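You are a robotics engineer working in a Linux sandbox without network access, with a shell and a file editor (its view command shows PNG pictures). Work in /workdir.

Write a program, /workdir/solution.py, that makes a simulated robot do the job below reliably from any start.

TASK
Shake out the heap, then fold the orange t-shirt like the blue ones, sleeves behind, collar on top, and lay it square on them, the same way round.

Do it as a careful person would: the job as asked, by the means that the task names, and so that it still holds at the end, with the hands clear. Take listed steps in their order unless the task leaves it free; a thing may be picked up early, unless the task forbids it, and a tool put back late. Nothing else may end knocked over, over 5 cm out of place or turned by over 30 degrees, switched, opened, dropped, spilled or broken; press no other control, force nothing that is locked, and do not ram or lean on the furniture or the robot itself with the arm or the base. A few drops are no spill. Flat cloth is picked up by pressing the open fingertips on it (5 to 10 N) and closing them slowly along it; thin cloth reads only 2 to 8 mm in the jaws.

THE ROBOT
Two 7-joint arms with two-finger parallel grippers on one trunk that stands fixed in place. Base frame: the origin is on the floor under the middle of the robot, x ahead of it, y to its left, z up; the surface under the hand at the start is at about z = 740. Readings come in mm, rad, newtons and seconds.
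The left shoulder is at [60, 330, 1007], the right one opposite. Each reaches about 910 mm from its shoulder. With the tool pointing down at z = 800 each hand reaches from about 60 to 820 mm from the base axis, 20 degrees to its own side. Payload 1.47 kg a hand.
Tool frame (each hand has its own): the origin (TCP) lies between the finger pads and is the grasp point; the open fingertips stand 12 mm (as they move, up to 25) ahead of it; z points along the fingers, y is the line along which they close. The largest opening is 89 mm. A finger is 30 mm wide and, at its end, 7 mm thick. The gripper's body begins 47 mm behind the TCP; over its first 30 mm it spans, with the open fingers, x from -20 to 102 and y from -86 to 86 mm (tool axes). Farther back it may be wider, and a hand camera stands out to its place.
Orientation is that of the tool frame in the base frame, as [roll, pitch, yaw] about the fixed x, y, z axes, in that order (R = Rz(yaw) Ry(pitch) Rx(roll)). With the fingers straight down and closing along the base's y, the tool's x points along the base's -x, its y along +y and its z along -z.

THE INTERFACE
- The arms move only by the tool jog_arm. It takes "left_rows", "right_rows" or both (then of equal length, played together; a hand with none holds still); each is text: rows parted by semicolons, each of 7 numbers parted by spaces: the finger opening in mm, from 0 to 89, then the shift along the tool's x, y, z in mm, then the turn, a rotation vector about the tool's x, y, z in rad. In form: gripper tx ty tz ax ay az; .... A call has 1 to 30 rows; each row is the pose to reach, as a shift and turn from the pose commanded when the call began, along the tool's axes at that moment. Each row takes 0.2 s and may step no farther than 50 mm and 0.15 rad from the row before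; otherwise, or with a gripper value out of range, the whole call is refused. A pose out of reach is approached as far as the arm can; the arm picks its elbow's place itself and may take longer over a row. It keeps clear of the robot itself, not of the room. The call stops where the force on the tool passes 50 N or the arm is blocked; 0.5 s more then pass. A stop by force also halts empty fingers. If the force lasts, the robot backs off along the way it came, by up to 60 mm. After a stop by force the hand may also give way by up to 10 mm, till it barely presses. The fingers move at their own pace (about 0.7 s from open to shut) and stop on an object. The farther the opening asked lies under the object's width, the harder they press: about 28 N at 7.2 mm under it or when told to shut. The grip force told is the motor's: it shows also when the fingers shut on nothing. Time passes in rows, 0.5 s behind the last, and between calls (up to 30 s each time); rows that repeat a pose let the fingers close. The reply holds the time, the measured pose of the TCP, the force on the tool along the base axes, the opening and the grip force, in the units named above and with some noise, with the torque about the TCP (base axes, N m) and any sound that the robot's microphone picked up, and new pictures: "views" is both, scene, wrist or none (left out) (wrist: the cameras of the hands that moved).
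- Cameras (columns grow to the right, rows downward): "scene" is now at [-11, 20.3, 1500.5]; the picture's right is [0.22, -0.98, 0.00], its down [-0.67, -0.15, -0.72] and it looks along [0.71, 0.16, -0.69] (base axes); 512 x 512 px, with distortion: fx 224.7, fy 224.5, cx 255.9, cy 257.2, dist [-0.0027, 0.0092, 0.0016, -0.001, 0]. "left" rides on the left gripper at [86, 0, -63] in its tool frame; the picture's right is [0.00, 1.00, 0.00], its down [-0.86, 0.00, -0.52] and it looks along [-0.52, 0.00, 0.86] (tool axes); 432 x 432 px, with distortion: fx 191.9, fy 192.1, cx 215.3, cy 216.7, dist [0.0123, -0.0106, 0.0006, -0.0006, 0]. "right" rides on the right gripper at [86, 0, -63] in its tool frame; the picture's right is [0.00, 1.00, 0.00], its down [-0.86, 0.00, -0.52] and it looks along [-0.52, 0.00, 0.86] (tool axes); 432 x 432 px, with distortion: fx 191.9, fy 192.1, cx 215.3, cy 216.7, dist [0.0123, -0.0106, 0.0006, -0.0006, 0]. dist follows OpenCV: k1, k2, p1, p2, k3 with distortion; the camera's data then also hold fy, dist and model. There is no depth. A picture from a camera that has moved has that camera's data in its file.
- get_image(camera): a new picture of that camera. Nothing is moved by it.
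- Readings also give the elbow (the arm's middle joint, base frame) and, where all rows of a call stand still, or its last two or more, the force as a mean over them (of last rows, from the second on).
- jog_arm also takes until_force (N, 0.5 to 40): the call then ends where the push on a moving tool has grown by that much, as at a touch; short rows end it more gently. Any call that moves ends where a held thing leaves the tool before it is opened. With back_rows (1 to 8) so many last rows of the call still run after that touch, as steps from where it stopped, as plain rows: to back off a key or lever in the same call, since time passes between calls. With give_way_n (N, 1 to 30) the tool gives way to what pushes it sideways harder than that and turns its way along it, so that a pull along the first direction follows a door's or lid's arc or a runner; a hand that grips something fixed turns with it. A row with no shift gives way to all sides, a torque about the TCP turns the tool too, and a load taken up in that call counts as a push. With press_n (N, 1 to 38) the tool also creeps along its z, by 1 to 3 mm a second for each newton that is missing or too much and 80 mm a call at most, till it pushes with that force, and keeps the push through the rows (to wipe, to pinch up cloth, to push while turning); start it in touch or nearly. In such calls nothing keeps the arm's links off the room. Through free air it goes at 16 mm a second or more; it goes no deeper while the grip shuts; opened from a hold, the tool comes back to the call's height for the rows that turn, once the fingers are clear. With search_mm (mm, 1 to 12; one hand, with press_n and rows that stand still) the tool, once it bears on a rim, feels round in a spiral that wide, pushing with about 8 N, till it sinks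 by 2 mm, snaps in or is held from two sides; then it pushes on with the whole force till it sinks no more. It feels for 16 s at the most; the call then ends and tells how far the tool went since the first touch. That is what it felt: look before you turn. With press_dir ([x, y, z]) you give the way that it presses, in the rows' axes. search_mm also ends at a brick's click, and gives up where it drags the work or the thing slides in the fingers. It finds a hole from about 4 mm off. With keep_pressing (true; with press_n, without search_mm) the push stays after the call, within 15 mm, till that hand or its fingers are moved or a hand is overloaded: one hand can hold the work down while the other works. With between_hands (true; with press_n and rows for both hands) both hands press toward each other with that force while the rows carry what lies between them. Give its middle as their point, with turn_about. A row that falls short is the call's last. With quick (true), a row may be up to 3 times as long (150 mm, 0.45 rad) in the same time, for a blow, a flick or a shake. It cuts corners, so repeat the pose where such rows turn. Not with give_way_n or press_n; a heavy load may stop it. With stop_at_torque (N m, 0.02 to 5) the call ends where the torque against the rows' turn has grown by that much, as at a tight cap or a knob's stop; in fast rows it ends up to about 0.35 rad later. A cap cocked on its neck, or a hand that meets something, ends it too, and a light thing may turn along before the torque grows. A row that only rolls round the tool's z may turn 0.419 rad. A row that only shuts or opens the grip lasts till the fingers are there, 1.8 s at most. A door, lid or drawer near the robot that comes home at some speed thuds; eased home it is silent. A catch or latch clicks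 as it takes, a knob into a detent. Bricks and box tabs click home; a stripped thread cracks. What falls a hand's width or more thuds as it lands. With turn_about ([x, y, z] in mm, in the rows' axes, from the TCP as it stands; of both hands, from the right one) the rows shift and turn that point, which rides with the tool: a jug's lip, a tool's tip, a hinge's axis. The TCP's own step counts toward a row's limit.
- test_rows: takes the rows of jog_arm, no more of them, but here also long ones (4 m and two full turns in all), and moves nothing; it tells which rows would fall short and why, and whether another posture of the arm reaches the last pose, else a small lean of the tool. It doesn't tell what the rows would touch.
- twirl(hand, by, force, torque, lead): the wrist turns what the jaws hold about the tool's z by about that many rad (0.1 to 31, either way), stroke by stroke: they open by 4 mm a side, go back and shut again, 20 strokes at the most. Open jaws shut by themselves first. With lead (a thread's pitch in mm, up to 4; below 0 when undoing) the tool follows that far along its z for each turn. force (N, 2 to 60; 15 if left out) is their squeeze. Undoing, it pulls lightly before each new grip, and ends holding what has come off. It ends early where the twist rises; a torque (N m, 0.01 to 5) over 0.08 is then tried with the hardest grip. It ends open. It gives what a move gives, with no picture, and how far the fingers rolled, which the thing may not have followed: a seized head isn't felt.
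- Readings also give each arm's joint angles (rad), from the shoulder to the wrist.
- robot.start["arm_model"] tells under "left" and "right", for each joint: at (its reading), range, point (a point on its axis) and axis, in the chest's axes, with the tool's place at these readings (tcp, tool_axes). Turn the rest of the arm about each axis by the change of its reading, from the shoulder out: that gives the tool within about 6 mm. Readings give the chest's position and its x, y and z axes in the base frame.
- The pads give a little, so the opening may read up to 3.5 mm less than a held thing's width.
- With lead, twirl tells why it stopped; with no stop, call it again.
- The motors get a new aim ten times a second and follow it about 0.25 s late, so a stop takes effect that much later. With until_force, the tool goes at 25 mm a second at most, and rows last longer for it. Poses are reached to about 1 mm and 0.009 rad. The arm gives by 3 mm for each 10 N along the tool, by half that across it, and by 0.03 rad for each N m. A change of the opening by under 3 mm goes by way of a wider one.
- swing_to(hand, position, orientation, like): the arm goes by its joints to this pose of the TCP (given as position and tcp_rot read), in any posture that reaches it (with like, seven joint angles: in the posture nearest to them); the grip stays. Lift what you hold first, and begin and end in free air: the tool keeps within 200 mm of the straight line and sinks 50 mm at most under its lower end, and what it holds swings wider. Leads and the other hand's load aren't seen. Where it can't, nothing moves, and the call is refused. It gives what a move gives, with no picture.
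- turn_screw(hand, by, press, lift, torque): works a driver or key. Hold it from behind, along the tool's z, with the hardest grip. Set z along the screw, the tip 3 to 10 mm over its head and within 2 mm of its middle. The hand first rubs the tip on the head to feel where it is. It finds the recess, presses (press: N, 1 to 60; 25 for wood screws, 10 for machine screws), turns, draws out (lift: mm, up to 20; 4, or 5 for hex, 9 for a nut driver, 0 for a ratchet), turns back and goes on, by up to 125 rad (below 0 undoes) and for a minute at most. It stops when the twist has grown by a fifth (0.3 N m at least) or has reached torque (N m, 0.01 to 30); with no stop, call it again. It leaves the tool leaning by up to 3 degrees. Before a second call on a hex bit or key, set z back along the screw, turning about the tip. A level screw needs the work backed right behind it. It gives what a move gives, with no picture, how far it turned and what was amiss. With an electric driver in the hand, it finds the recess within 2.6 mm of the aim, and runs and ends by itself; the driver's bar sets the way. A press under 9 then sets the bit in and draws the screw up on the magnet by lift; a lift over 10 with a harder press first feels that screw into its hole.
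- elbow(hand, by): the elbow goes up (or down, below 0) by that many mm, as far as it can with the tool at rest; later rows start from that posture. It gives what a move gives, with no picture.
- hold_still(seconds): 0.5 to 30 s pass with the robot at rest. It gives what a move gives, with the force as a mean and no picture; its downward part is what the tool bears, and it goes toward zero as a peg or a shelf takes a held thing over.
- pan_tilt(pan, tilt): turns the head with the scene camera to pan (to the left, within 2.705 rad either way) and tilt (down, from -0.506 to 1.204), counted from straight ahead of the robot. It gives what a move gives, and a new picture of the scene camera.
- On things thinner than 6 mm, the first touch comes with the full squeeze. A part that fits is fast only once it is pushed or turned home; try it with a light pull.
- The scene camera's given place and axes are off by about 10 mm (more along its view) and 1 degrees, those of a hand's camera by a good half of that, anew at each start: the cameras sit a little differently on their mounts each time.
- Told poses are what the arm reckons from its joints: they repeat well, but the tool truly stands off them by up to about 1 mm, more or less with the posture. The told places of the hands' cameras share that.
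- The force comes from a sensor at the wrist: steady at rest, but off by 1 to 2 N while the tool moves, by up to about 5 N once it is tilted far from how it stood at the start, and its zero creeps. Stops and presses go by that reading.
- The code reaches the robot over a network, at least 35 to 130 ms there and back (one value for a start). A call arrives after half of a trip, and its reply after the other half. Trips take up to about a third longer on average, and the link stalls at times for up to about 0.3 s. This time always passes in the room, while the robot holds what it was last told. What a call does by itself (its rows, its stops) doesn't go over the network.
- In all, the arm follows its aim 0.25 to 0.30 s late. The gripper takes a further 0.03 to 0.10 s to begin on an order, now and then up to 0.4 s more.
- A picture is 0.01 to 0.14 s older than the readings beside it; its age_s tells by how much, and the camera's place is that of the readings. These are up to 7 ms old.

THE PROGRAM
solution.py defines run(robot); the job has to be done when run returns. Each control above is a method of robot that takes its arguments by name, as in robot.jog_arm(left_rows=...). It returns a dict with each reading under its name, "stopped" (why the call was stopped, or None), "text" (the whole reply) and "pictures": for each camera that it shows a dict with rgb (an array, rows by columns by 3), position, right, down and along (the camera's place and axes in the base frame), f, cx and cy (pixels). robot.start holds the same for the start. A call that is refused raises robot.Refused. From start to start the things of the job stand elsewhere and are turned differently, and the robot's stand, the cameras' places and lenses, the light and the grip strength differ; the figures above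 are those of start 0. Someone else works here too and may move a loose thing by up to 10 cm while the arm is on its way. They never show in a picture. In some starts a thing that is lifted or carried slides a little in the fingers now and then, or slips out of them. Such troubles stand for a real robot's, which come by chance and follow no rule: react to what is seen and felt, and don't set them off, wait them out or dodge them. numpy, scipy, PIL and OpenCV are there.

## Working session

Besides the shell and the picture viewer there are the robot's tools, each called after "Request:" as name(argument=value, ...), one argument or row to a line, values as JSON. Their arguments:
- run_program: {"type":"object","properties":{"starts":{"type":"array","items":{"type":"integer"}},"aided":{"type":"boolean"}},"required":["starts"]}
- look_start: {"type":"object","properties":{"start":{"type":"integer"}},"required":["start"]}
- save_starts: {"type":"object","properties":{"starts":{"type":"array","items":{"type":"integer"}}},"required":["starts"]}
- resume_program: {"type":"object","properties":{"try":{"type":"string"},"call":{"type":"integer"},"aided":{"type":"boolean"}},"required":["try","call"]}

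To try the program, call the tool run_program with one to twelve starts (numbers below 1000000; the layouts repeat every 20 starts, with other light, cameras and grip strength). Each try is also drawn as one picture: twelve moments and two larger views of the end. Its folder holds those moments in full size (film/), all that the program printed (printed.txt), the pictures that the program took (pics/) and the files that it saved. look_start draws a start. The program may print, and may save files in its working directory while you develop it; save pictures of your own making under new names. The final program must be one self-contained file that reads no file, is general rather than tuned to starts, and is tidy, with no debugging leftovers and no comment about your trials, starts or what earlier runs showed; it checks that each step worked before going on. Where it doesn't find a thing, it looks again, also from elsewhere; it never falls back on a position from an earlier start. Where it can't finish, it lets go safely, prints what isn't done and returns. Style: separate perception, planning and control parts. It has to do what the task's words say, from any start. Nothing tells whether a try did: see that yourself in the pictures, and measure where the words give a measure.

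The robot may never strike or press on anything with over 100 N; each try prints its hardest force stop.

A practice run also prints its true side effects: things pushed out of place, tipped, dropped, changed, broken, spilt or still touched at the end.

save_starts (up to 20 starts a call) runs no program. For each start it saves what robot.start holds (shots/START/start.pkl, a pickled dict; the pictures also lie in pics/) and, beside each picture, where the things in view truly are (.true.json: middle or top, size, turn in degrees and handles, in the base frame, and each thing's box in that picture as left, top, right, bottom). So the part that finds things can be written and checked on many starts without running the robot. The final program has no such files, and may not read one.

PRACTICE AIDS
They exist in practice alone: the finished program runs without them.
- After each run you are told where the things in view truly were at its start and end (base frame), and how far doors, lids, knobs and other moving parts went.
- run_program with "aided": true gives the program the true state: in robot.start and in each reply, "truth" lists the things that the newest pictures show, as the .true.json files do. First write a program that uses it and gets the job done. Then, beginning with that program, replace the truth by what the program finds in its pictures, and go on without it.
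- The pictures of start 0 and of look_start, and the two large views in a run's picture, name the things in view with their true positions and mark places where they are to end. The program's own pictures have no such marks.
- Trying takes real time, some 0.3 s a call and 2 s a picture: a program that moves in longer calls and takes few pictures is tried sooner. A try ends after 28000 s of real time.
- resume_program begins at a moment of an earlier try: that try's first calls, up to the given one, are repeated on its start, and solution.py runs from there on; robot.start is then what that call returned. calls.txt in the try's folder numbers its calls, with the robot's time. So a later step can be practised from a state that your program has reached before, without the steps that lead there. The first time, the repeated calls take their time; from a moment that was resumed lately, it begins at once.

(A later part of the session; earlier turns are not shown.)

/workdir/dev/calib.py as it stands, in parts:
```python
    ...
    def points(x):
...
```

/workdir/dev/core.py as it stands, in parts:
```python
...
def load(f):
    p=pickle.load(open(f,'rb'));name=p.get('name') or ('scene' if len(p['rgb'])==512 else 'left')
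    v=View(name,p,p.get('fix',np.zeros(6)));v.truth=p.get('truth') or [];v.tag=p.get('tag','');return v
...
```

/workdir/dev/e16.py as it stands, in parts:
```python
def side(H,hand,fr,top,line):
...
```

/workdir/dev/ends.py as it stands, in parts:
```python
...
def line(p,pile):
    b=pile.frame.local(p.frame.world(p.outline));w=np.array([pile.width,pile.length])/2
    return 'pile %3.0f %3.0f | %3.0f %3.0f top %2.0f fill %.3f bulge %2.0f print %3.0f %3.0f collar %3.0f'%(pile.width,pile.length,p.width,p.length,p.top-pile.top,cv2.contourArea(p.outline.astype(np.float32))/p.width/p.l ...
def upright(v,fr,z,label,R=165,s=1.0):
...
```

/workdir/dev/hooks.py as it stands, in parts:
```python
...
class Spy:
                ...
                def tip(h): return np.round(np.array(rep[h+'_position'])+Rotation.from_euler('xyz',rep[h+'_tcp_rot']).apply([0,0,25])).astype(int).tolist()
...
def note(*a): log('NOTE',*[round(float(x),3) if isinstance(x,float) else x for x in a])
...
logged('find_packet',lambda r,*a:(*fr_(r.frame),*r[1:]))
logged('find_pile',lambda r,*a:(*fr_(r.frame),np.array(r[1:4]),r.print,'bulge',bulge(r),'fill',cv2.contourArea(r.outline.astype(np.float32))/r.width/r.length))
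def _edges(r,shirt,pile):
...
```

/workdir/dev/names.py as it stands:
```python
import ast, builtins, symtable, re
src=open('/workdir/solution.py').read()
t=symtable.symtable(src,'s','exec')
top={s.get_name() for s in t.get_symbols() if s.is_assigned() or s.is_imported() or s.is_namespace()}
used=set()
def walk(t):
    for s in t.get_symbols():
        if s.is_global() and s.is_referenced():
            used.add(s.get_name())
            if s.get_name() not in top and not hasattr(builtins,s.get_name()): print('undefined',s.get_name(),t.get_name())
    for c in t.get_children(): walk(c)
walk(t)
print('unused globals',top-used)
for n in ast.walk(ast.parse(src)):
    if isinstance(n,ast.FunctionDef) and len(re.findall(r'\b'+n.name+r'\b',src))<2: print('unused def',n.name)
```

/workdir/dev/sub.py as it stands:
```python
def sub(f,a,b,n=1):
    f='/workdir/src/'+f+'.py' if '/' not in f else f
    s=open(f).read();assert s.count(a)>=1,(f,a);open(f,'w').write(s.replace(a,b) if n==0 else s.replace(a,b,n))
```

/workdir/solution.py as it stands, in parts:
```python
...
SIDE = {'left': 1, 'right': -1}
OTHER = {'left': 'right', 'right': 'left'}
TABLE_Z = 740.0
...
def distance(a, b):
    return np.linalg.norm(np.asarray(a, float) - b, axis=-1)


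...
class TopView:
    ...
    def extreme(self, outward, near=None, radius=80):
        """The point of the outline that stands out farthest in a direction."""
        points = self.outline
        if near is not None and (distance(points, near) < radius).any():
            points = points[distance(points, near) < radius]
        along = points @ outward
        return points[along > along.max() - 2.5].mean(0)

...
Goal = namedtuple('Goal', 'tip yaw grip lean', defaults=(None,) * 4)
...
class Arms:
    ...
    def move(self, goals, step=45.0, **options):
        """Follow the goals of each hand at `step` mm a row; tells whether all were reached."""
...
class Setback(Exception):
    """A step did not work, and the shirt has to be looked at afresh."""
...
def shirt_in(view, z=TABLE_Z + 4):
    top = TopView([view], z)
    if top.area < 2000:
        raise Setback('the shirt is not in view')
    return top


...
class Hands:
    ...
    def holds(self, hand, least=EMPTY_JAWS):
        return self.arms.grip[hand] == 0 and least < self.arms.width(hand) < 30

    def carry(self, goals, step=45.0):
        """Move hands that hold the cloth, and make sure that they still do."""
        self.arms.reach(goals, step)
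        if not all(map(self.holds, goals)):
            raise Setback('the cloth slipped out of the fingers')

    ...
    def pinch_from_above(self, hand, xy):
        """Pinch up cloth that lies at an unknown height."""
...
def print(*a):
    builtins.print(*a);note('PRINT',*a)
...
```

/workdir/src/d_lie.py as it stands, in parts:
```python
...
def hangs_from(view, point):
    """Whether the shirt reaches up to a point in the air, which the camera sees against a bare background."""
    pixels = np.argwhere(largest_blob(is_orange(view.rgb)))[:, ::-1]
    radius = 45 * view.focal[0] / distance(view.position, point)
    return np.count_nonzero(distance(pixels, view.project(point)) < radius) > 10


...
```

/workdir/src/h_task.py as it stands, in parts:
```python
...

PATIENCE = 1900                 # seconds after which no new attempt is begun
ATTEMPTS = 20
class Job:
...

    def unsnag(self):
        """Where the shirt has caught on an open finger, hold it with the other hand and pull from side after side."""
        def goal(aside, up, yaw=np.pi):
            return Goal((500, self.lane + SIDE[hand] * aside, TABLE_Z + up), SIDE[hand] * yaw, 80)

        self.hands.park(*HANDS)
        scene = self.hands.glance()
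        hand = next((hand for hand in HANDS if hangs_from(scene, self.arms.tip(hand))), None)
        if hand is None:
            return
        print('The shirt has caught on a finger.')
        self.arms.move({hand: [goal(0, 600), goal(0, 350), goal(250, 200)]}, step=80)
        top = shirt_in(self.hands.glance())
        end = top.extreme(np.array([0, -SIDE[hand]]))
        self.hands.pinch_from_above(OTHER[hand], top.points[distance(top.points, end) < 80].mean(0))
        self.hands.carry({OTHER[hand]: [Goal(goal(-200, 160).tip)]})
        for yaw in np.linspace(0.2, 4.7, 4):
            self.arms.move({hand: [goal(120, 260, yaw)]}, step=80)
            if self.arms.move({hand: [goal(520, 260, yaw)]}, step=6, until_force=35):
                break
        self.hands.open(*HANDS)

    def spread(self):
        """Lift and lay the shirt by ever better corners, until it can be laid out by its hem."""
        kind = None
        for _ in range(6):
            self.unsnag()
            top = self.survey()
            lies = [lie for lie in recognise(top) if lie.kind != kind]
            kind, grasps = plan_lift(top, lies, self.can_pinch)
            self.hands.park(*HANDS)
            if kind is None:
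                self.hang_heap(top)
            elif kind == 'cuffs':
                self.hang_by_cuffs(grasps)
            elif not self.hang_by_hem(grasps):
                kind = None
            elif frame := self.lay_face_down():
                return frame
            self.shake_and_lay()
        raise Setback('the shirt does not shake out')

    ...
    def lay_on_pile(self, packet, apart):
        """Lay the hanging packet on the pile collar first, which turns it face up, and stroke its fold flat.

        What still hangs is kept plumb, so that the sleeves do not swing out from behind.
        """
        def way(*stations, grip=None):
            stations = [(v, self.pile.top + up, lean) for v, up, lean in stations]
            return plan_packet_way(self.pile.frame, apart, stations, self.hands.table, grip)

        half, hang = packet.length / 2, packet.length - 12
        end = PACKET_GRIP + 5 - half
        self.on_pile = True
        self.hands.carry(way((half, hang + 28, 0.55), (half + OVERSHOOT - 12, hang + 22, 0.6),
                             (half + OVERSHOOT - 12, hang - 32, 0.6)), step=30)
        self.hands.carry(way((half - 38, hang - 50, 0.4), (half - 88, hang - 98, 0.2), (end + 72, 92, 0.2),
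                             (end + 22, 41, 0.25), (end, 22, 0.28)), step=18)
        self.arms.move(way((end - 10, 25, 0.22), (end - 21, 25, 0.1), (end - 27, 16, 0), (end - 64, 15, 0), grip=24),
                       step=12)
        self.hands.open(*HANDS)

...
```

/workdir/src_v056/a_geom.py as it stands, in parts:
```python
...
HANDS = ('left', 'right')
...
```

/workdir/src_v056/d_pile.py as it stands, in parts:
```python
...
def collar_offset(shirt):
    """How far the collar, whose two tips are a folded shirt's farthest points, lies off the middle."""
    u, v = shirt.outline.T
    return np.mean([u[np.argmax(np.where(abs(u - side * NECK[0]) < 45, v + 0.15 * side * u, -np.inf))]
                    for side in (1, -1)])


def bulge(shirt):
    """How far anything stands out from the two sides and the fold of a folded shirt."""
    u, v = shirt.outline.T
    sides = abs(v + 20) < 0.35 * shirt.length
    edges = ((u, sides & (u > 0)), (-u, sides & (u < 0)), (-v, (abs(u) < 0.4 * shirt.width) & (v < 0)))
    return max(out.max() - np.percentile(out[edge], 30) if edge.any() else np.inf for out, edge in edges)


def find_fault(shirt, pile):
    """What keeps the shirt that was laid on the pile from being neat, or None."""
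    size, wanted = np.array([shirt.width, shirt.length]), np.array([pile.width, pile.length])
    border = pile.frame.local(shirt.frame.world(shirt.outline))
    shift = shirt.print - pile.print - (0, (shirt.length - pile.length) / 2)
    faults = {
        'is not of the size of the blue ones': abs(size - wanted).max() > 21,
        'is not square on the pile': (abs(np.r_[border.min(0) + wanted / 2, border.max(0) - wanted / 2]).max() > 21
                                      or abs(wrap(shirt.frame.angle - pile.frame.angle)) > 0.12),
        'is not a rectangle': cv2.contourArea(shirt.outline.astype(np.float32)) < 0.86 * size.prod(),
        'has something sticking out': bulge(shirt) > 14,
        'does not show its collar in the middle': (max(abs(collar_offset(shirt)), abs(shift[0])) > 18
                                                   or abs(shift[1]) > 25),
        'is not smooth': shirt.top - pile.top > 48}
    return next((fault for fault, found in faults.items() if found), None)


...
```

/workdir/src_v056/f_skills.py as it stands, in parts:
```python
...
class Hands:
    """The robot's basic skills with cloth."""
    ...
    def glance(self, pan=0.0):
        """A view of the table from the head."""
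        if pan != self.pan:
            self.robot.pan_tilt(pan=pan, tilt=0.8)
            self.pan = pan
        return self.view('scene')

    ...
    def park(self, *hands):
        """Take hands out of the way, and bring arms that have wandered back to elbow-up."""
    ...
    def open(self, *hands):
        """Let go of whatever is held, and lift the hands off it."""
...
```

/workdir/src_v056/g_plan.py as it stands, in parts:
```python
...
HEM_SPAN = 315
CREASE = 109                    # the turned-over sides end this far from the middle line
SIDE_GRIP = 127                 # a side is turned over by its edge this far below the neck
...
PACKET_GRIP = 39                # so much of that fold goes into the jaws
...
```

```bash
cd /workdir/dev; cat > ed59.py <<'E'
from sub import sub
s=open('/workdir/src/d_pile.py').read()
old=s[s.index('def bulge(shirt):'):s.index('def find_fault')]
sub('d_pile', old, '''def flanks(border):
    """How far both sides and the fold of a folded shirt lie from its middle: in the main, and at the farthest."""
    u, v = (border - (border.min(0) + border.max(0)) / 2).T
    sides = abs(v + 20) < 0.7 * v.max()
    edges = ((u, sides & (u > 0)), (-u, sides & (u < 0)), (-v, (abs(u) < 0.8 * u.max()) & (v < 0)))
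    return np.array([(np.percentile(out[edge], 40), out.max()) for out, edge in edges]).T


''')
sub('d_pile', '''    shift = shirt.print''', '''    body, farthest = flanks(border)
    shift = shirt.print''')
sub('d_pile', '''abs(size - wanted).max() > 21,
''', '''abs(size - wanted).max() > 21,
        'is too narrow': (flanks(pile.outline)[0] - body)[:2].sum() > 17,
''')
sub('d_pile', "bulge(shirt) > 14,", "(farthest - body).max() > 14,")
sub('d_pile', '''(max(abs(collar_offset(shirt)), abs(shift[0])) > 18
                                                   or abs(shift[1]) > 25),
        'is not smooth': shirt.top - pile.top > 48}''', '''abs(collar_offset(shirt)) > 18 or abs(shift).max() > 23,
        'is not smooth': shirt.top - pile.top > 46}''')
sub('g_plan', 'CREASE = 109', 'CREASE = 112')
sub('h_task', 'end = PACKET_GRIP + 5 - half', 'end = PACKET_GRIP + 7 - half')
sub('h_task', 'PATIENCE = 1900', 'PATIENCE = 2200')
sub('/workdir/dev/ends.py', "bulge(p),", "np.diff(flanks(b),axis=0).max(),")
sub('/workdir/dev/ends.py', "+' edges %3.0f", "+' narrow %3.0f'%(flanks(pile.outline)[0]-flanks(b)[0])[:2].sum()+' edges %3.0f")
sub('/workdir/dev/hooks.py', "'bulge',bulge(r),", "")
E
PYTHONPATH=. python3 ed59.py; python3 ends.py ../runs/056_start3* | cut -c1-8,23-; cd ..; cat > dev/snag.py <<'E'
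def run(robot):
    global dev_hands
    def dev_hands(robot,cached):
        spy=Spy(robot);hands=Hands(spy);spy.hands=hands
        hands.fixes,hands.table=pickle.load(open('/workdir/runs/056_start311/cal.pkl','rb'));return hands
    job=Job(robot)
    job.unsnag()
    job.hands.park(*HANDS);scene=job.hands.glance()
    note([hangs_from(scene,job.arms.tip(h)) for h in HANDS])
E
sh dev/go.sh snag
```

```text
300 215  206 256 top 38 fill 0.877 bulge  8 print  23   5 collar  24 narrow   6 edges   2  -4  -7  11 ang -0.03 does not show its collar in the middle
300 398  209 244 top 37 fill 0.873 bulge  8 print  12  13 collar   4 narrow   8 edges  -0  -9  -8  -3 ang  0.05 None
301 190  196 243 top 35 fill 0.924 bulge  5 print  -8   7 collar  13 narrow  20 edges   8  -6 -14  -4 ang -0.01 is not of the size of the blue ones
301 362  204 247 top 36 fill 0.866 bulge 10 print  -3   5 collar  -6 narrow  20 edges   5  -6  -9   1 ang  0.00 is too narrow
302 179  205 252 top 40 fill 0.881 bulge 20 print  -3   5 collar  -5 narrow  12 edges   6 -18   8  10 ang  0.13 is not square on the pile
302 494  210 248 top 43 fill 0.846 bulge 12 print -14  15 collar -21 narrow   6 edges  -2 -11  -3  -0 ang  0.04 is not a rectangle
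302 651  232 242 top 37 fill 0.876 bulge 11 print  11  22 collar   4 narrow -11 edges  -6 -12  12  -9 ang -0.01 None
302 822  212 248 top 37 fill 0.891 bulge  8 print  -8   7 collar   2 narrow   1 edges  -0   0  -2  11 ang -0.00 None
303 171  218 258 top 41 fill 0.865 bulge  8 print   7  -2 collar   7 narrow  -3 edges  -2  -1  -2  17 ang -0.00 None
304 185  208 250 top 39 fill 0.890 bulge  4 print   9  12 collar   6 narrow   4 edges   2  -9  -6   5 ang  0.02 None
305 282  234 248 top 33 fill 0.890 bulge  6 print  19  13 collar  16 narrow -18 edges -12  -5   6   5 ang -0.01 None
305 469  207 238 top 39 fill 0.912 bulge  8 print   2  12 collar  15 narrow   8 edges   4 -11  -5  -6 ang -0.03 None
306 512  214 246 top 41 fill 0.855 bulge 11 print   3   9 collar -11 narrow   3 edges   2  -9   8  -3 ang  0.06 is not a rectangle
306 826  199 246 top 41 fill 0.892 bulge 10 print   3  15 collar   4 narrow  17 edges  10 -20  -9  -3 ang -0.06 None
307 237  204 250 top 38 fill 0.877 bulge  7 print  -4  10 collar  -4 narrow  13 edges   5  -8  -7  -0 ang  0.04 None
308 176  226 254 top 36 fill 0.880 bulge 15 print  -4   7 collar -13 narrow -11 edges  -4 -12  14   6 ang  0.07 has something sticking out
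309 271  210 241 top 35 fill 0.889 bulge 14 print  -8   5 collar  -8 narrow   9 edges   4  -5  -2   1 ang  0.04 None
310 307  200 244 top 44 fill 0.907 bulge  7 print -18  12 collar  -8 narrow  13 edges   8  -8 -11  -3 ang  0.03 None
310 567  205 251 top 32 fill 0.876 bulge 10 print  -5   5 collar  -1 narrow  11 edges   4  -8  -5   2 ang -0.01 None
311 188  199 252 top 35 fill 0.863 bulge 12 print -26   9 collar -11 narrow  17 edges   8  -5  -7   6 ang  0.01 is too narrow
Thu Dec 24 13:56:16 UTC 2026
```

Request:
resume_program(
  try="056_start311",
  call=390,
  aided=false,
)

```text
start 311: the program ran to its end; ended at 766 s after 29 calls; force stops 0; side effects: tee is still touched; picture: runs/059_start311/film.png
truly, at the start (base frame, mm): orange club t-shirt middle [505.0, 71.0, 777.0], its own corners (two of the hem, then the upper outer ends) [[517.0, 3.0, 742.0], [487.0, 47.0, 742.0], [495.0, 181.0, 741.0], [568.0, 57.0, 745.0]], the middle of its top edge [512.0, 107.0, 797.0], 16% lying open; folded club t-shirt middle [499.0, -374.0, 771.0], turned -114.0 degrees; folded club t-shirt middle [505.0, -372.0, 750.0], turned -115.0 degrees
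truly, at the end (base frame, mm): orange club t-shirt middle [439.0, -248.0, 839.0], its own corners (two of the hem, then the upper outer ends) [[512.0, -167.0, 801.0], [450.0, -192.0, 813.0], [378.0, -380.0, 1028.0], [430.0, -110.0, 741.0]], the middle of its top edge [368.0, -306.0, 827.0], 20% lying open; folded club t-shirt middle [502.0, -337.0, 771.0], turned -96.0 degrees; folded club t-shirt middle [509.0, -342.0, 750.0], turned -99.0 degrees
The shirt has caught on a finger.
```

```bash
cd /workdir; cut -c1-200 runs/059_start311/log.txt | sed 's/ j\[[^]]*\]//g'
```

```text
1 [5s sim 676.3] unsnag/run l:[400, 400, 1050] w39.7 F[0.1, -0.4, -0.6] r:[399, -400, 1050] w40.3 F[0.1, -0.4, -0.3]
2 pic scene unsnag/run
NOTE PRINT The shirt has caught on a finger.
3 [27s sim 679.9] unsnag/run l:[499, 349, 941] w79.7 F[-0.2, -1.0, 0.2]
4 pic scene unsnag/run
5 [37s sim 681.7] pinch_from_above/unsnag/run r:[528, -37, 866] w50.6 F[0.7, -0.3, 0.2]
6 [64s sim 687.5] pinch_from_above/unsnag/run r:[529, -35, 748] w50.6 F[-0.2, -0.6, 2.6] stopped in row 21 (right hand): the force on the tool changed by as much 
7 [95s sim 691.0] pinch_from_above/unsnag/run r:[529, -34, 748] w8.0 F[-0.3, 0.4, 7.6]
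8 [115s sim 693.2] reach/unsnag/run r:[499, -102, 899] w7.7 F[-0.1, -0.5, -0.7]
9 [131s sim 695.6] unsnag/run l:[499, 220, 1001] w79.7 F[-0.5, -0.7, -0.4]
10 [188s sim 703.5] unsnag/run l:[499, 393, 999] w79.4 F[-0.5, -11.6, -3.2]
  off left [0.7 6.3 1.1] [ 3.6  2.  11.4]
11 [197s sim 704.6] unsnag/run l:[499, 393, 998] w79.4 F[-0.4, -11.7, -3.2] r:[500, -95, 902] w8.0 F[0.6, 10.7, 1.7]
  off left [0.5 6.  1.6] [ 3.6  2.  11.4]
12 [209s sim 706.2] unsnag/run l:[503, 226, 1002] w79.7 F[0.4, -0.4, -0.3]
  off left [-2.5 -6.1 -1.5] [  2.5  -9.  -13.6]
13 [215s sim 707.3] unsnag/run l:[502, 226, 1001] w79.7 F[-0.4, -0.5, -0.3] r:[500, -102, 899] w7.7 F[-0.1, -0.2, -1.1]
  off left [-2.2 -6.3 -1.3] [ 1.6 -7.  -7.6]
14 [269s sim 715.1] unsnag/run l:[501, 400, 1000] w79.7 F[0.9, -9.1, -2.3]
15 [322s sim 720.5] unsnag/run l:[502, 500, 997] w79.7 F[0.7, -12.2, -2.6] stopped in row 20 (right hand): the held thing left the tool; the commanded pose is now
16 [335s sim 722.1] unsnag/run l:[496, 226, 998] w79.7 F[-0.2, -0.4, -0.3]
  off left [ 4.1 -5.5  1.6] [12.6 -2.   6.4]
17 [340s sim 723.2] unsnag/run l:[496, 226, 998] w79.7 F[-0.3, -0.5, -0.4] r:[498, -90, 903] w0.0 F[-0.3, -0.2, -0.8]
  off left [ 4.3 -5.6  1.8] [ 8.6 -2.  11.4]
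18 [376s sim 731.0] unsnag/run l:[497, 405, 1000] w79.7 F[-0.2, -1.0, -0.6]
19 [418s sim 738.8] unsnag/run l:[502, 573, 997] w82.6 F[-0.1, -17.8, -3.4]
  off left [-2.4 10.9  2.5] [-6.4 -1.8  3.4]
20 [424s sim 739.9] unsnag/run l:[502, 574, 998] w82.6 F[0.1, -18.3, -3.5] r:[496, -79, 907] w0.0 F[-0.4, 16.4, 2.1]
  off left [-2.1 10.4  2.1] [-4.4 -1.8  3.4]
21 [437s sim 742.3] unsnag/run l:[500, 232, 1000] w79.7 F[-0.2, -0.1, -0.6]
  off left [  0.1 -12.5  -0.2] [ 0.6  7.  -3.6]
22 [441s sim 743.4] unsnag/run l:[500, 232, 1000] w79.7 F[-0.2, -0.3, -0.4] r:[498, -90, 903] w0.0 F[-0.1, 0.0, -0.8]
  off left [  0.1 -12.4  -0.3] [ 0.6  7.  -3.6]
23 [475s sim 752.1] unsnag/run l:[499, 410, 1000] w79.7 F[-0.3, -1.2, -0.6]
24 [517s sim 759.9] unsnag/run l:[499, 589, 1000] w79.7 F[-0.5, -0.5, -0.2]
25 [527s sim 761.7] unsnag/run l:[499, 618, 1000] w79.7 F[-0.1, -0.5, -0.5]
26 [533s sim 763.4] open/unsnag/run l:[499, 618, 1000] w39.7 F[-0.2, -0.5, -0.2] r:[498, -91, 903] w40.0 F[-0.1, -0.3, -0.5]
  off right [ 2.1 -9.5 -2.8] [ 13.7  13.9 -14.1]
27 [537s sim 764.4] open/unsnag/run l:[499, 618, 1000] w39.7 F[-0.1, -0.4, -0.3] r:[498, -91, 903] w40.0 F[0.0, -0.5, -0.4]
  off right [ 2.1 -9.5 -2.8] [ 13.7  13.9 -14.1]
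28 [547s sim 766.3] park/run l:[398, 398, 1050] w39.7 F[-0.2, -0.8, 0.0] r:[400, -400, 1049] w40.0 F[0.2, 0.0, -0.8]
29 pic scene run
NOTE [np.False_, np.True_]
```

```bash
cd /workdir/dev; cat > ed60.py <<'E'
from sub import sub
s=open('/workdir/src/h_task.py').read()
old=s[s.index('    def unsnag(self):'):s.index('    def spread(self):')]
sub('h_task', old, '''    def pull_off(self, hand):
        """Hold the shirt with the other hand, and draw this one out of it, from side after side."""
        def goal(aside, up, yaw=np.pi):
            return Goal((500, self.lane + SIDE[hand] * aside, TABLE_Z + up), SIDE[hand] * yaw, 80)

        self.arms.move({hand: [goal(0, 600), goal(0, 350), goal(250, 200)]}, step=80)
        top = shirt_in(self.hands.glance())
        end = top.extreme(np.array([0, -SIDE[hand]]))
        self.hands.pinch_from_above(OTHER[hand], top.points[distance(top.points, end) < 80].mean(0))
        self.hands.carry({OTHER[hand]: [Goal(goal(-200, 160).tip)]})
        for yaw in (0.2, 4.7, 1.6, 3.1):
            self.arms.move({hand: [goal(120, 260, yaw)]}, step=80)
            free = self.arms.move({hand: [goal(520, 260, yaw)]}, step=15, until_force=25)
            if free or not self.hands.holds(OTHER[hand]):
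                break
        self.hands.open(*HANDS)

    def unsnag(self):
        """Make sure that the shirt has not caught on an open finger."""
        for _ in range(4):
            self.hands.park(*HANDS)
            scene = self.hands.glance()
            caught = [hand for hand in HANDS if hangs_from(scene, self.arms.tip(hand))]
            if not caught:
                return
            print(f'The shirt has caught on the {caught[0]} hand.')
            self.pull_off(caught[0])
        raise Setback('the shirt does not come off the fingers')

''')
sub('d_pile', '''abs(size - wanted).max() > 21,
        'is too narrow': (flanks(pile.outline)[0] - body)[:2].sum() > 17,
''', '''abs(size - wanted).max() > 21 or not -11 < narrower < 17,
''')
sub('d_pile', '''    shift = shirt.print''', '''    narrower = (flanks(pile.outline)[0] - body)[:2].sum()
    shift = shirt.print''')
E
PYTHONPATH=. python3 ed60.py; python3 ends.py ../runs/056_start30[2458] | cut -c1-8,23-; cd /workdir; cat src/*.py > solution.py; python3 dev/names.py; python3 -c "import solution"; awk 'length>120' solution.py | wc -l; cp runs/056_start300/solution.py solution_056.bak; cp -r src src_v060; diff solution_056.bak solution.py
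```

```text
302 179  205 252 top 40 fill 0.881 bulge 20 print  -3   5 collar  -5 narrow  12 edges   6 -18   8  10 ang  0.13 is not square on the pile
302 494  210 248 top 43 fill 0.846 bulge 12 print -14  15 collar -21 narrow   6 edges  -2 -11  -3  -0 ang  0.04 is not a rectangle
302 651  232 242 top 37 fill 0.876 bulge 11 print  11  22 collar   4 narrow -11 edges  -6 -12  12  -9 ang -0.01 is not of the size of the blue ones
302 822  212 248 top 37 fill 0.891 bulge  8 print  -8   7 collar   2 narrow   1 edges  -0   0  -2  11 ang -0.00 None
304 185  208 250 top 39 fill 0.890 bulge  4 print   9  12 collar   6 narrow   4 edges   2  -9  -6   5 ang  0.02 None
305 282  234 248 top 33 fill 0.890 bulge  6 print  19  13 collar  16 narrow -18 edges -12  -5   6   5 ang -0.01 is not of the size of the blue ones
305 469  207 238 top 39 fill 0.912 bulge  8 print   2  12 collar  15 narrow   8 edges   4 -11  -5  -6 ang -0.03 None
308 176  226 254 top 36 fill 0.880 bulge 15 print  -4   7 collar -13 narrow -11 edges  -4 -12  14   6 ang  0.07 has something sticking out
unused globals {'run'}
unused def run
0
426a427,433
> def hangs_from(view, point):
>     """Whether the shirt reaches up to a point in the air, which the camera sees against a bare background."""
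>     pixels = np.argwhere(largest_blob(is_orange(view.rgb)))[:, ::-1]
>     radius = 45 * view.focal[0] / distance(view.position, point)
>     return np.count_nonzero(distance(pixels, view.project(point)) < radius) > 10
> 
> 
549,554c556,561
< def bulge(shirt):
<     """How far anything stands out from the two sides and the fold of a folded shirt."""
<     u, v = shirt.outline.T
<     sides = abs(v + 20) < 0.35 * shirt.length
<     edges = ((u, sides & (u > 0)), (-u, sides & (u < 0)), (-v, (abs(u) < 0.4 * shirt.width) & (v < 0)))
<     return max(out.max() - np.percentile(out[edge], 30) if edge.any() else np.inf for out, edge in edges)
---
> def flanks(border):
>     """How far both sides and the fold of a folded shirt lie from its middle: in the main, and at the farthest."""
>     u, v = (border - (border.min(0) + border.max(0)) / 2).T
>     sides = abs(v + 20) < 0.7 * v.max()
>     edges = ((u, sides & (u > 0)), (-u, sides & (u < 0)), (-v, (abs(u) < 0.8 * u.max()) & (v < 0)))
>     return np.array([(np.percentile(out[edge], 40), out.max()) for out, edge in edges]).T
560a568,569
>     body, farthest = flanks(border)
>     narrower = (flanks(pile.outline)[0] - body)[:2].sum()
563c572
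<         'is not of the size of the blue ones': abs(size - wanted).max() > 21,
---
>         'is not of the size of the blue ones': abs(size - wanted).max() > 21 or not -11 < narrower < 17,
567,570c576,578
<         'has something sticking out': bulge(shirt) > 14,
<         'does not show its collar in the middle': (max(abs(collar_offset(shirt)), abs(shift[0])) > 18
<                                                    or abs(shift[1]) > 25),
<         'is not smooth': shirt.top - pile.top > 48}
---
>         'has something sticking out': (farthest - body).max() > 14,
>         'does not show its collar in the middle': abs(collar_offset(shirt)) > 18 or abs(shift).max() > 23,
>         'is not smooth': shirt.top - pile.top > 46}
1003c1011
< CREASE = 109                    # the turned-over sides end this far from the middle line
---
> CREASE = 112                    # the turned-over sides end this far from the middle line
1151c1159
< PATIENCE = 1900                 # seconds after which no new attempt is begun
---
> PATIENCE = 2200                 # seconds after which no new attempt is begun
1300a1309,1337
>     def pull_off(self, hand):
>         """Hold the shirt with the other hand, and draw this one out of it, from side after side."""
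>         def goal(aside, up, yaw=np.pi):
>             return Goal((500, self.lane + SIDE[hand] * aside, TABLE_Z + up), SIDE[hand] * yaw, 80)
> 
>         self.arms.move({hand: [goal(0, 600), goal(0, 350), goal(250, 200)]}, step=80)
>         top = shirt_in(self.hands.glance())
>         end = top.extreme(np.array([0, -SIDE[hand]]))
>         self.hands.pinch_from_above(OTHER[hand], top.points[distance(top.points, end) < 80].mean(0))
>         self.hands.carry({OTHER[hand]: [Goal(goal(-200, 160).tip)]})
>         for yaw in (0.2, 4.7, 1.6, 3.1):
>             self.arms.move({hand: [goal(120, 260, yaw)]}, step=80)
>             free = self.arms.move({hand: [goal(520, 260, yaw)]}, step=15, until_force=25)
>             if free or not self.hands.holds(OTHER[hand]):
>                 break
>         self.hands.open(*HANDS)
> 
>     def unsnag(self):
>         """Make sure that the shirt has not caught on an open finger."""
>         for _ in range(4):
>             self.hands.park(*HANDS)
>             scene = self.hands.glance()
>             caught = [hand for hand in HANDS if hangs_from(scene, self.arms.tip(hand))]
>             if not caught:
>                 return
>             print(f'The shirt has caught on the {caught[0]} hand.')
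>             self.pull_off(caught[0])
>         raise Setback('the shirt does not come off the fingers')
> 
1304a1342
>             self.unsnag()
1410c1448
<         end = PACKET_GRIP + 5 - half
---
>         end = PACKET_GRIP + 7 - half
```

Request:
run_program(
  starts=[312,313,314,315,316,317,318,319,320,322,326,331],
  aided=false,
)

```text
start 312: the program ran to its end; ended at 720 s after 413 calls; force stops 0; side effects: none; picture: runs/060_start312/film.png
truly, at the start (base frame, mm): orange club t-shirt middle [504.0, 93.0, 775.0], its own corners (two of the hem, then the upper outer ends) [[423.0, 98.0, 742.0], [499.0, 116.0, 741.0], [521.0, -5.0, 741.0], [443.0, 166.0, 744.0]], the middle of its top edge [595.0, 40.0, 741.0], 17% lying open; folded club t-shirt middle [468.0, -341.0, 771.0], turned -84.0 degrees; folded club t-shirt middle [478.0, -334.0, 750.0], turned -85.0 degrees
truly, at the end (base frame, mm): orange club t-shirt middle [451.0, -343.0, 794.0], its own corners (two of the hem, then the upper outer ends) [[564.0, -301.0, 792.0], [562.0, -363.0, 789.0], [463.0, -406.0, 784.0], [443.0, -268.0, 786.0]], the middle of its top edge [575.0, -338.0, 790.0], 28% lying open; folded club t-shirt middle [468.0, -341.0, 771.0], turned -84.0 degrees; folded club t-shirt middle [478.0, -334.0, 750.0], turned -85.0 degrees
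Setback: the shirt does not shake out.

start 313: the program ran to its end; ended at 640 s after 395 calls; force stops 0; side effects: none; picture: runs/060_start313/film.png
truly, at the start (base frame, mm): orange club t-shirt middle [486.0, 73.0, 775.0], its own corners (two of the hem, then the upper outer ends) [[567.0, 69.0, 742.0], [491.0, 50.0, 741.0], [469.0, 171.0, 741.0], [547.0, 0.0, 744.0]], the middle of its top edge [395.0, 126.0, 741.0], 17% lying open; folded club t-shirt middle [654.0, -325.0, 771.0], turned -93.0 degrees; folded club t-shirt middle [660.0, -326.0, 750.0], turned -95.0 degrees
truly, at the end (base frame, mm): orange club t-shirt middle [635.0, -330.0, 796.0], its own corners (two of the hem, then the upper outer ends) [[758.0, -275.0, 783.0], [741.0, -400.0, 789.0], [649.0, -398.0, 782.0], [623.0, -289.0, 789.0]], the middle of its top edge [760.0, -322.0, 786.0], 28% lying open; folded club t-shirt middle [649.0, -325.0, 771.0], turned -90.0 degrees; folded club t-shirt middle [660.0, -313.0, 750.0], turned -88.0 degrees
Setback: the hand could not get over the cloth.

start 314: the program ran to its end; ended at 1781 s after 1020 calls; force stops 0; side effects: none; picture: runs/060_start314/film.png
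truly, at the start (base frame, mm): orange club t-shirt middle [505.0, 71.0, 777.0], its own corners (two of the hem, then the upper outer ends) [[517.0, 3.0, 742.0], [487.0, 48.0, 742.0], [495.0, 181.0, 741.0], [568.0, 57.0, 745.0]], the middle of its top edge [512.0, 107.0, 797.0], 16% lying open; folded club t-shirt middle [619.0, -405.0, 771.0], turned -84.0 degrees; folded club t-shirt middle [628.0, -399.0, 750.0], turned -85.0 degrees
truly, at the end (base frame, mm): orange club t-shirt middle [598.0, -405.0, 796.0], its own corners (two of the hem, then the upper outer ends) [[697.0, -338.0, 786.0], [707.0, -443.0, 794.0], [593.0, -448.0, 782.0], [600.0, -413.0, 782.0]], the middle of its top edge [723.0, -396.0, 788.0], 27% lying open; folded club t-shirt middle [608.0, -402.0, 771.0], turned -86.0 degrees; folded club t-shirt middle [618.0, -399.0, 750.0], turned -88.0 degrees
Setback: the shirt is not a rectangle.
Setback: the shirt is not a rectangle.
Setback: the cloth slipped out of the fingers.
Setback: the cloth is not where it was.
Setback: the cloth slipped out of the fingers.
Setback: the cloth slipped out of the fingers.
Setback: the cloth slipped out of the fingers.

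start 315: the program ran to its end; ended at 1799 s after 1084 calls; force stops 0; side effects: none; picture: runs/060_start315/film.png
truly, at the start (base frame, mm): orange club t-shirt middle [505.0, 71.0, 777.0], its own corners (two of the hem, then the upper outer ends) [[517.0, 3.0, 742.0], [487.0, 48.0, 742.0], [495.0, 181.0, 741.0], [568.0, 57.0, 745.0]], the middle of its top edge [512.0, 107.0, 797.0], 16% lying open; folded club t-shirt middle [605.0, -436.0, 771.0], turned -96.0 degrees; folded club t-shirt middle [611.0, -441.0, 750.0], turned -97.0 degrees
truly, at the end (base frame, mm): orange club t-shirt middle [581.0, -428.0, 796.0], its own corners (two of the hem, then the upper outer ends) [[684.0, -382.0, 783.0], [673.0, -488.0, 787.0], [601.0, -451.0, 786.0], [595.0, -399.0, 784.0]], the middle of its top edge [708.0, -440.0, 781.0], 28% lying open; folded club t-shirt middle [587.0, -430.0, 771.0], turned -97.0 degrees; folded club t-shirt middle [594.0, -438.0, 750.0], turned -99.0 degrees
Setback: the shirt is not of the size of the blue ones.
Setback: the cloth slipped out of the fingers.
Setback: the cloth slipped out of the fingers.
Setback: the cloth is not where it was.
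Setback: the cloth slipped out of the fingers.
Setback: the cloth slipped out of the fingers.
Setback: the shirt does not show its collar in the middle.

start 316: the program ran to its end; ended at 1189 s after 713 calls; force stops 0; side effects: none; picture: runs/060_start316/film.png
truly, at the start (base frame, mm): orange club t-shirt middle [505.0, 71.0, 777.0], its own corners (two of the hem, then the upper outer ends) [[517.0, 3.0, 742.0], [487.0, 48.0, 742.0], [495.0, 181.0, 741.0], [568.0, 57.0, 745.0]], the middle of its top edge [512.0, 107.0, 797.0], 16% lying open; folded club t-shirt middle [565.0, -374.0, 771.0], turned -102.0 degrees; folded club t-shirt middle [571.0, -380.0, 750.0], turned -103.0 degrees
truly, at the end (base frame, mm): orange club t-shirt middle [549.0, -369.0, 797.0], its own corners (two of the hem, then the upper outer ends) [[669.0, -350.0, 783.0], [639.0, -434.0, 790.0], [544.0, -424.0, 787.0], [557.0, -377.0, 782.0]], the middle of its top edge [665.0, -398.0, 785.0], 25% lying open; folded club t-shirt middle [554.0, -370.0, 771.0], turned -104.0 degrees; folded club t-shirt middle [560.0, -376.0, 750.0], turned -106.0 degrees
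Setback: the shirt is not of the size of the blue ones.
Setback: the cloth slipped out of the fingers.
Setback: the shirt is not of the size of the blue ones.

start 317: the program ran to its end; ended at 543 s after 314 calls; force stops 0; side effects: none; picture: runs/060_start317/film.png
truly, at the start (base frame, mm): orange club t-shirt middle [505.0, 71.0, 777.0], its own corners (two of the hem, then the upper outer ends) [[517.0, 3.0, 742.0], [487.0, 48.0, 742.0], [495.0, 181.0, 741.0], [568.0, 57.0, 745.0]], the middle of its top edge [512.0, 107.0, 797.0], 16% lying open; folded club t-shirt middle [575.0, -312.0, 771.0], turned -105.0 degrees; folded club t-shirt middle [581.0, -317.0, 750.0], turned -106.0 degrees
truly, at the end (base frame, mm): orange club t-shirt middle [549.0, -307.0, 796.0], its own corners (two of the hem, then the upper outer ends) [[671.0, -282.0, 796.0], [636.0, -385.0, 795.0], [541.0, -349.0, 782.0], [569.0, -277.0, 782.0]], the middle of its top edge [674.0, -348.0, 787.0], 28% lying open; folded club t-shirt middle [567.0, -308.0, 771.0], turned -106.0 degrees; folded club t-shirt middle [573.0, -312.0, 750.0], turned -108.0 degrees
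Setback: the shirt does not shake out.

start 318: the program ran to its end; ended at 393 s after 235 calls; force stops 0; side effects: none; picture: runs/060_start318/film.png
truly, at the start (base frame, mm): orange club t-shirt middle [486.0, 73.0, 775.0], its own corners (two of the hem, then the upper outer ends) [[567.0, 69.0, 742.0], [491.0, 50.0, 741.0], [469.0, 171.0, 741.0], [547.0, 0.0, 744.0]], the middle of its top edge [395.0, 126.0, 741.0], 17% lying open; folded club t-shirt middle [510.0, -322.0, 771.0], turned -110.0 degrees; folded club t-shirt middle [517.0, -323.0, 750.0], turned -111.0 degrees
truly, at the end (base frame, mm): orange club t-shirt middle [503.0, -305.0, 795.0], its own corners (two of the hem, then the upper outer ends) [[621.0, -281.0, 789.0], [581.0, -378.0, 794.0], [505.0, -358.0, 782.0], [535.0, -252.0, 782.0]], the middle of its top edge [624.0, -334.0, 786.0], 28% lying open; folded club t-shirt middle [512.0, -309.0, 771.0], turned -104.0 degrees; folded club t-shirt middle [518.0, -314.0, 750.0], turned -106.0 degrees
Setback: the cloth slipped out of the fingers.

start 319: the program ran to its end; ended at 891 s after 542 calls; force stops 0; side effects: none; picture: runs/060_start319/film.png
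truly, at the start (base frame, mm): orange club t-shirt middle [486.0, 73.0, 775.0], its own corners (two of the hem, then the upper outer ends) [[567.0, 69.0, 742.0], [491.0, 50.0, 741.0], [469.0, 171.0, 741.0], [547.0, 0.0, 744.0]], the middle of its top edge [395.0, 126.0, 741.0], 17% lying open; folded club t-shirt middle [500.0, -377.0, 771.0], turned -113.0 degrees; folded club t-shirt middle [506.0, -376.0, 750.0], turned -115.0 degrees
truly, at the end (base frame, mm): orange club t-shirt middle [482.0, -378.0, 795.0], its own corners (two of the hem, then the upper outer ends) [[608.0, -404.0, 783.0], [564.0, -480.0, 788.0], [496.0, -437.0, 782.0], [503.0, -325.0, 784.0]], the middle of its top edge [592.0, -416.0, 798.0], 27% lying open; folded club t-shirt middle [496.0, -374.0, 771.0], turned -110.0 degrees; folded club t-shirt middle [505.0, -372.0, 750.0], turned -108.0 degrees
Setback: the shirt has something sticking out.
Setback: the cloth slipped out of the fingers.
Setback: the shirt is not of the size of the blue ones.

start 320: the program ran to its end; ended at 737 s after 451 calls; force stops 0; side effects: none; picture: runs/060_start320/film.png
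truly, at the start (base frame, mm): orange club t-shirt middle [505.0, 71.0, 777.0], its own corners (two of the hem, then the upper outer ends) [[517.0, 3.0, 742.0], [487.0, 48.0, 742.0], [495.0, 181.0, 741.0], [568.0, 57.0, 745.0]], the middle of its top edge [512.0, 107.0, 797.0], 16% lying open; folded club t-shirt middle [642.0, -403.0, 771.0], turned -92.0 degrees; folded club t-shirt middle [648.0, -403.0, 750.0], turned -93.0 degrees
truly, at the end (base frame, mm): orange club t-shirt middle [620.0, -394.0, 796.0], its own corners (two of the hem, then the upper outer ends) [[702.0, -364.0, 783.0], [731.0, -466.0, 791.0], [660.0, -410.0, 793.0], [607.0, -362.0, 785.0]], the middle of its top edge [750.0, -408.0, 790.0], 28% lying open; folded club t-shirt middle [625.0, -397.0, 771.0], turned -93.0 degrees; folded club t-shirt middle [631.0, -401.0, 750.0], turned -95.0 degrees
Setback: the shirt is not of the size of the blue ones.

start 322: the program ran to its end; ended at 1092 s after 661 calls; force stops 0; side effects: none; picture: runs/060_start322/film.png
truly, at the start (base frame, mm): orange club t-shirt middle [505.0, 71.0, 777.0], its own corners (two of the hem, then the upper outer ends) [[517.0, 3.0, 742.0], [487.0, 48.0, 742.0], [495.0, 181.0, 741.0], [568.0, 57.0, 745.0]], the middle of its top edge [512.0, 107.0, 797.0], 16% lying open; folded club t-shirt middle [542.0, -481.0, 771.0], turned -73.0 degrees; folded club t-shirt middle [549.0, -471.0, 750.0], turned -75.0 degrees
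truly, at the end (base frame, mm): orange club t-shirt middle [525.0, -474.0, 797.0], its own corners (two of the hem, then the upper outer ends) [[571.0, -410.0, 793.0], [623.0, -471.0, 788.0], [598.0, -514.0, 782.0], [481.0, -443.0, 782.0]], the middle of its top edge [649.0, -422.0, 781.0], 28% lying open; folded club t-shirt middle [533.0, -466.0, 771.0], turned -65.0 degrees; folded club t-shirt middle [540.0, -462.0, 750.0], turned -67.0 degrees
Setback: the shirt is not a rectangle.
Setback: the cloth slipped out of the fingers.
Setback: the shirt is not a rectangle.
Setback: the cloth slipped out of the fingers.
Setback: the cloth slipped out of the fingers.

start 326: the program ran to its end; ended at 236 s after 155 calls; force stops 0; side effects: none; picture: runs/060_start326/film.png
truly, at the start (base frame, mm): orange club t-shirt middle [505.0, 71.0, 777.0], its own corners (two of the hem, then the upper outer ends) [[517.0, 3.0, 742.0], [487.0, 48.0, 742.0], [495.0, 181.0, 741.0], [568.0, 57.0, 745.0]], the middle of its top edge [512.0, 107.0, 797.0], 16% lying open; folded club t-shirt middle [484.0, -407.0, 771.0], turned -84.0 degrees; folded club t-shirt middle [494.0, -401.0, 750.0], turned -86.0 degrees
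truly, at the end (base frame, mm): orange club t-shirt middle [474.0, -412.0, 796.0], its own corners (two of the hem, then the upper outer ends) [[565.0, -353.0, 784.0], [575.0, -433.0, 786.0], [500.0, -410.0, 787.0], [488.0, -394.0, 782.0]], the middle of its top edge [602.0, -403.0, 784.0], 27% lying open; folded club t-shirt middle [484.0, -407.0, 771.0], turned -84.0 degrees; folded club t-shirt middle [494.0, -401.0, 750.0], turned -86.0 degrees

start 331: the program ran to its end; ended at 2072 s after 1152 calls; force stops 0; side effects: none; picture: runs/060_start331/film.png
truly, at the start (base frame, mm): orange club t-shirt middle [505.0, 71.0, 777.0], its own corners (two of the hem, then the upper outer ends) [[517.0, 3.0, 742.0], [487.0, 48.0, 742.0], [495.0, 181.0, 741.0], [568.0, 57.0, 745.0]], the middle of its top edge [512.0, 107.0, 797.0], 16% lying open; folded club t-shirt middle [499.0, -374.0, 771.0], turned -114.0 degrees; folded club t-shirt middle [505.0, -372.0, 750.0], turned -115.0 degrees
truly, at the end (base frame, mm): orange club t-shirt middle [484.0, -367.0, 796.0], its own corners (two of the hem, then the upper outer ends) [[578.0, -361.0, 789.0], [577.0, -459.0, 790.0], [523.0, -379.0, 792.0], [521.0, -295.0, 782.0]], the middle of its top edge [601.0, -412.0, 785.0], 28% lying open; folded club t-shirt middle [494.0, -370.0, 771.0], turned -111.0 degrees; folded club t-shirt middle [504.0, -368.0, 750.0], turned -109.0 degrees
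Setback: the shirt is not of the size of the blue ones.
Setback: the cloth is not where it was.
Setback: the shirt is not of the size of the blue ones.
Setback: the shirt is not of the size of the blue ones.
Setback: the shirt has something sticking out.
Setback: the shirt is not of the size of the blue ones.
```

```bash
cd /workdir/dev; python3 ends.py ../runs/060_start3* | cut -c1-8,23-; cmp ../solution.py ../runs/060_start312/solution.py && echo same
```

```text
312 445  214 245 top 33 fill 0.896 bulge  7 print -10  12 collar  -7 narrow   2 edges  -3  -8  -3  -4 ang  0.01 None
313 412  211 250 top 36 fill 0.914 bulge 11 print   5  11 collar   8 narrow  -3 edges  -0 -13   1   7 ang  0.06 None
314 191  230 249 top 35 fill 0.848 bulge 14 print  -0   8 collar   3 narrow  -4 edges -10  -5   6   4 ang  0.04 is not a rectangle
314 451  213 255 top 33 fill 0.849 bulge 17 print   5   2 collar  12 narrow   7 edges  -4 -10  -4   1 ang -0.06 is not a rectangle
314 1034| 212 253 top 35 fill 0.874 bulge 10 print -14  11 collar -12 narrow   1 edges  -2  -2   4  14 ang  0.09 None
315 171  232 252 top 35 fill 0.863 bulge 10 print  19  24 collar  32 narrow -16 edges -13   1   5  16 ang  0.02 is not of the size of the blue ones
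315 949  203 239 top 44 fill 0.887 bulge  8 print  -9  22 collar -19 narrow  13 edges   5   3  -7   0 ang  0.01 does not show its collar in the middle
315 1103| 222 247 top 36 fill 0.881 bulge 12 print   4   7 collar   2 narrow  -5 edges  -6  -2   9  15 ang  0.06 None
316 304  243 253 top 32 fill 0.885 bulge 10 print  34  26 collar   2 narrow -29 edges -18  -3  13  10 ang  0.04 is not of the size of the blue ones
316 562  249 257 top 34 fill 0.873 bulge  8 print  22   5 collar  29 narrow -33 edges -22  -2  13  20 ang  0.03 is not of the size of the blue ones
316 734  209 241 top 36 fill 0.883 bulge 14 print  -6  15 collar  -9 narrow   8 edges  -0  -1   3   8 ang  0.09 None
317 332  216 246 top 38 fill 0.882 bulge 10 print  -9   4 collar  -0 narrow  -1 edges   0  -6   4   1 ang -0.00 None
318 260  211 246 top 33 fill 0.917 bulge 10 print  -1  17 collar   8 narrow   4 edges   1  -5  -2   4 ang  0.04 None
319 200  217 259 top 30 fill 0.867 bulge 15 print -33 -11 collar  21 narrow   3 edges   5  -4  13  12 ang  0.04 has something sticking out
319 385  219 246 top 32 fill 0.930 bulge  4 print  -5  11 collar  -3 narrow -13 edges  -2   1  -0   9 ang  0.01 is not of the size of the blue ones
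319 558  205 244 top 35 fill 0.908 bulge  6 print  -5   0 collar  10 narrow   1 edges   1  -1  -7   2 ang -0.02 None
320 187  203 247 top 37 fill 0.848 bulge 13 print   2   6 collar  -4 narrow  23 edges   4 -11  -8  -2 ang -0.00 is not of the size of the blue ones
320 468  218 251 top 37 fill 0.883 bulge 12 print -13   7 collar -15 narrow  -3 edges   4  -0  11  20 ang  0.07 None
322 237  229 248 top 34 fill 0.844 bulge 12 print  13  12 collar  -1 narrow  -6 edges -12  -9   2   0 ang -0.00 is not a rectangle
322 414  229 254 top 35 fill 0.858 bulge 14 print  -9   9 collar -18 narrow -10 edges  -2  -9  12   3 ang  0.05 is not a rectangle
322 690  214 251 top 41 fill 0.873 bulge  8 print  -9  18 collar  -7 narrow   3 edges  -0  -3  -2   9 ang  0.01 None
326 170  216 251 top 34 fill 0.880 bulge  9 print  -6   4 collar  -0 narrow  -4 edges  -3  -4  -3   6 ang -0.00 None
331 184  226 253 top 34 fill 0.904 bulge  8 print   6  16 collar   5 narrow -19 edges  -4   3   6  19 ang  0.04 is not of the size of the blue ones
331 492  233 248 top 36 fill 0.889 bulge  7 print  11   8 collar   7 narrow -20 edges -12  -8   8   0 ang  0.02 is not of the size of the blue ones
331 664  243 247 top 28 fill 0.904 bulge 11 print  23  12 collar  32 narrow -29 edges -16  -3  13  12 ang  0.06 is not of the size of the blue ones
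331 819  224 249 top 36 fill 0.871 bulge 18 print  -3   5 collar  -5 narrow  -7 edges  -1  -2  14   8 ang  0.06 has something sticking out
331 990  240 250 top 29 fill 0.860 bulge 14 print  16   3 collar  33 narrow -21 edges -18  -3   5  11 ang  0.03 is not of the size of the blue ones
331 1170| 216 252 top 38 fill 0.876 bulge  9 print -19  15 collar  -3 narrow  -3 edges   1  -4   4  10 ang  0.02 None
same
```

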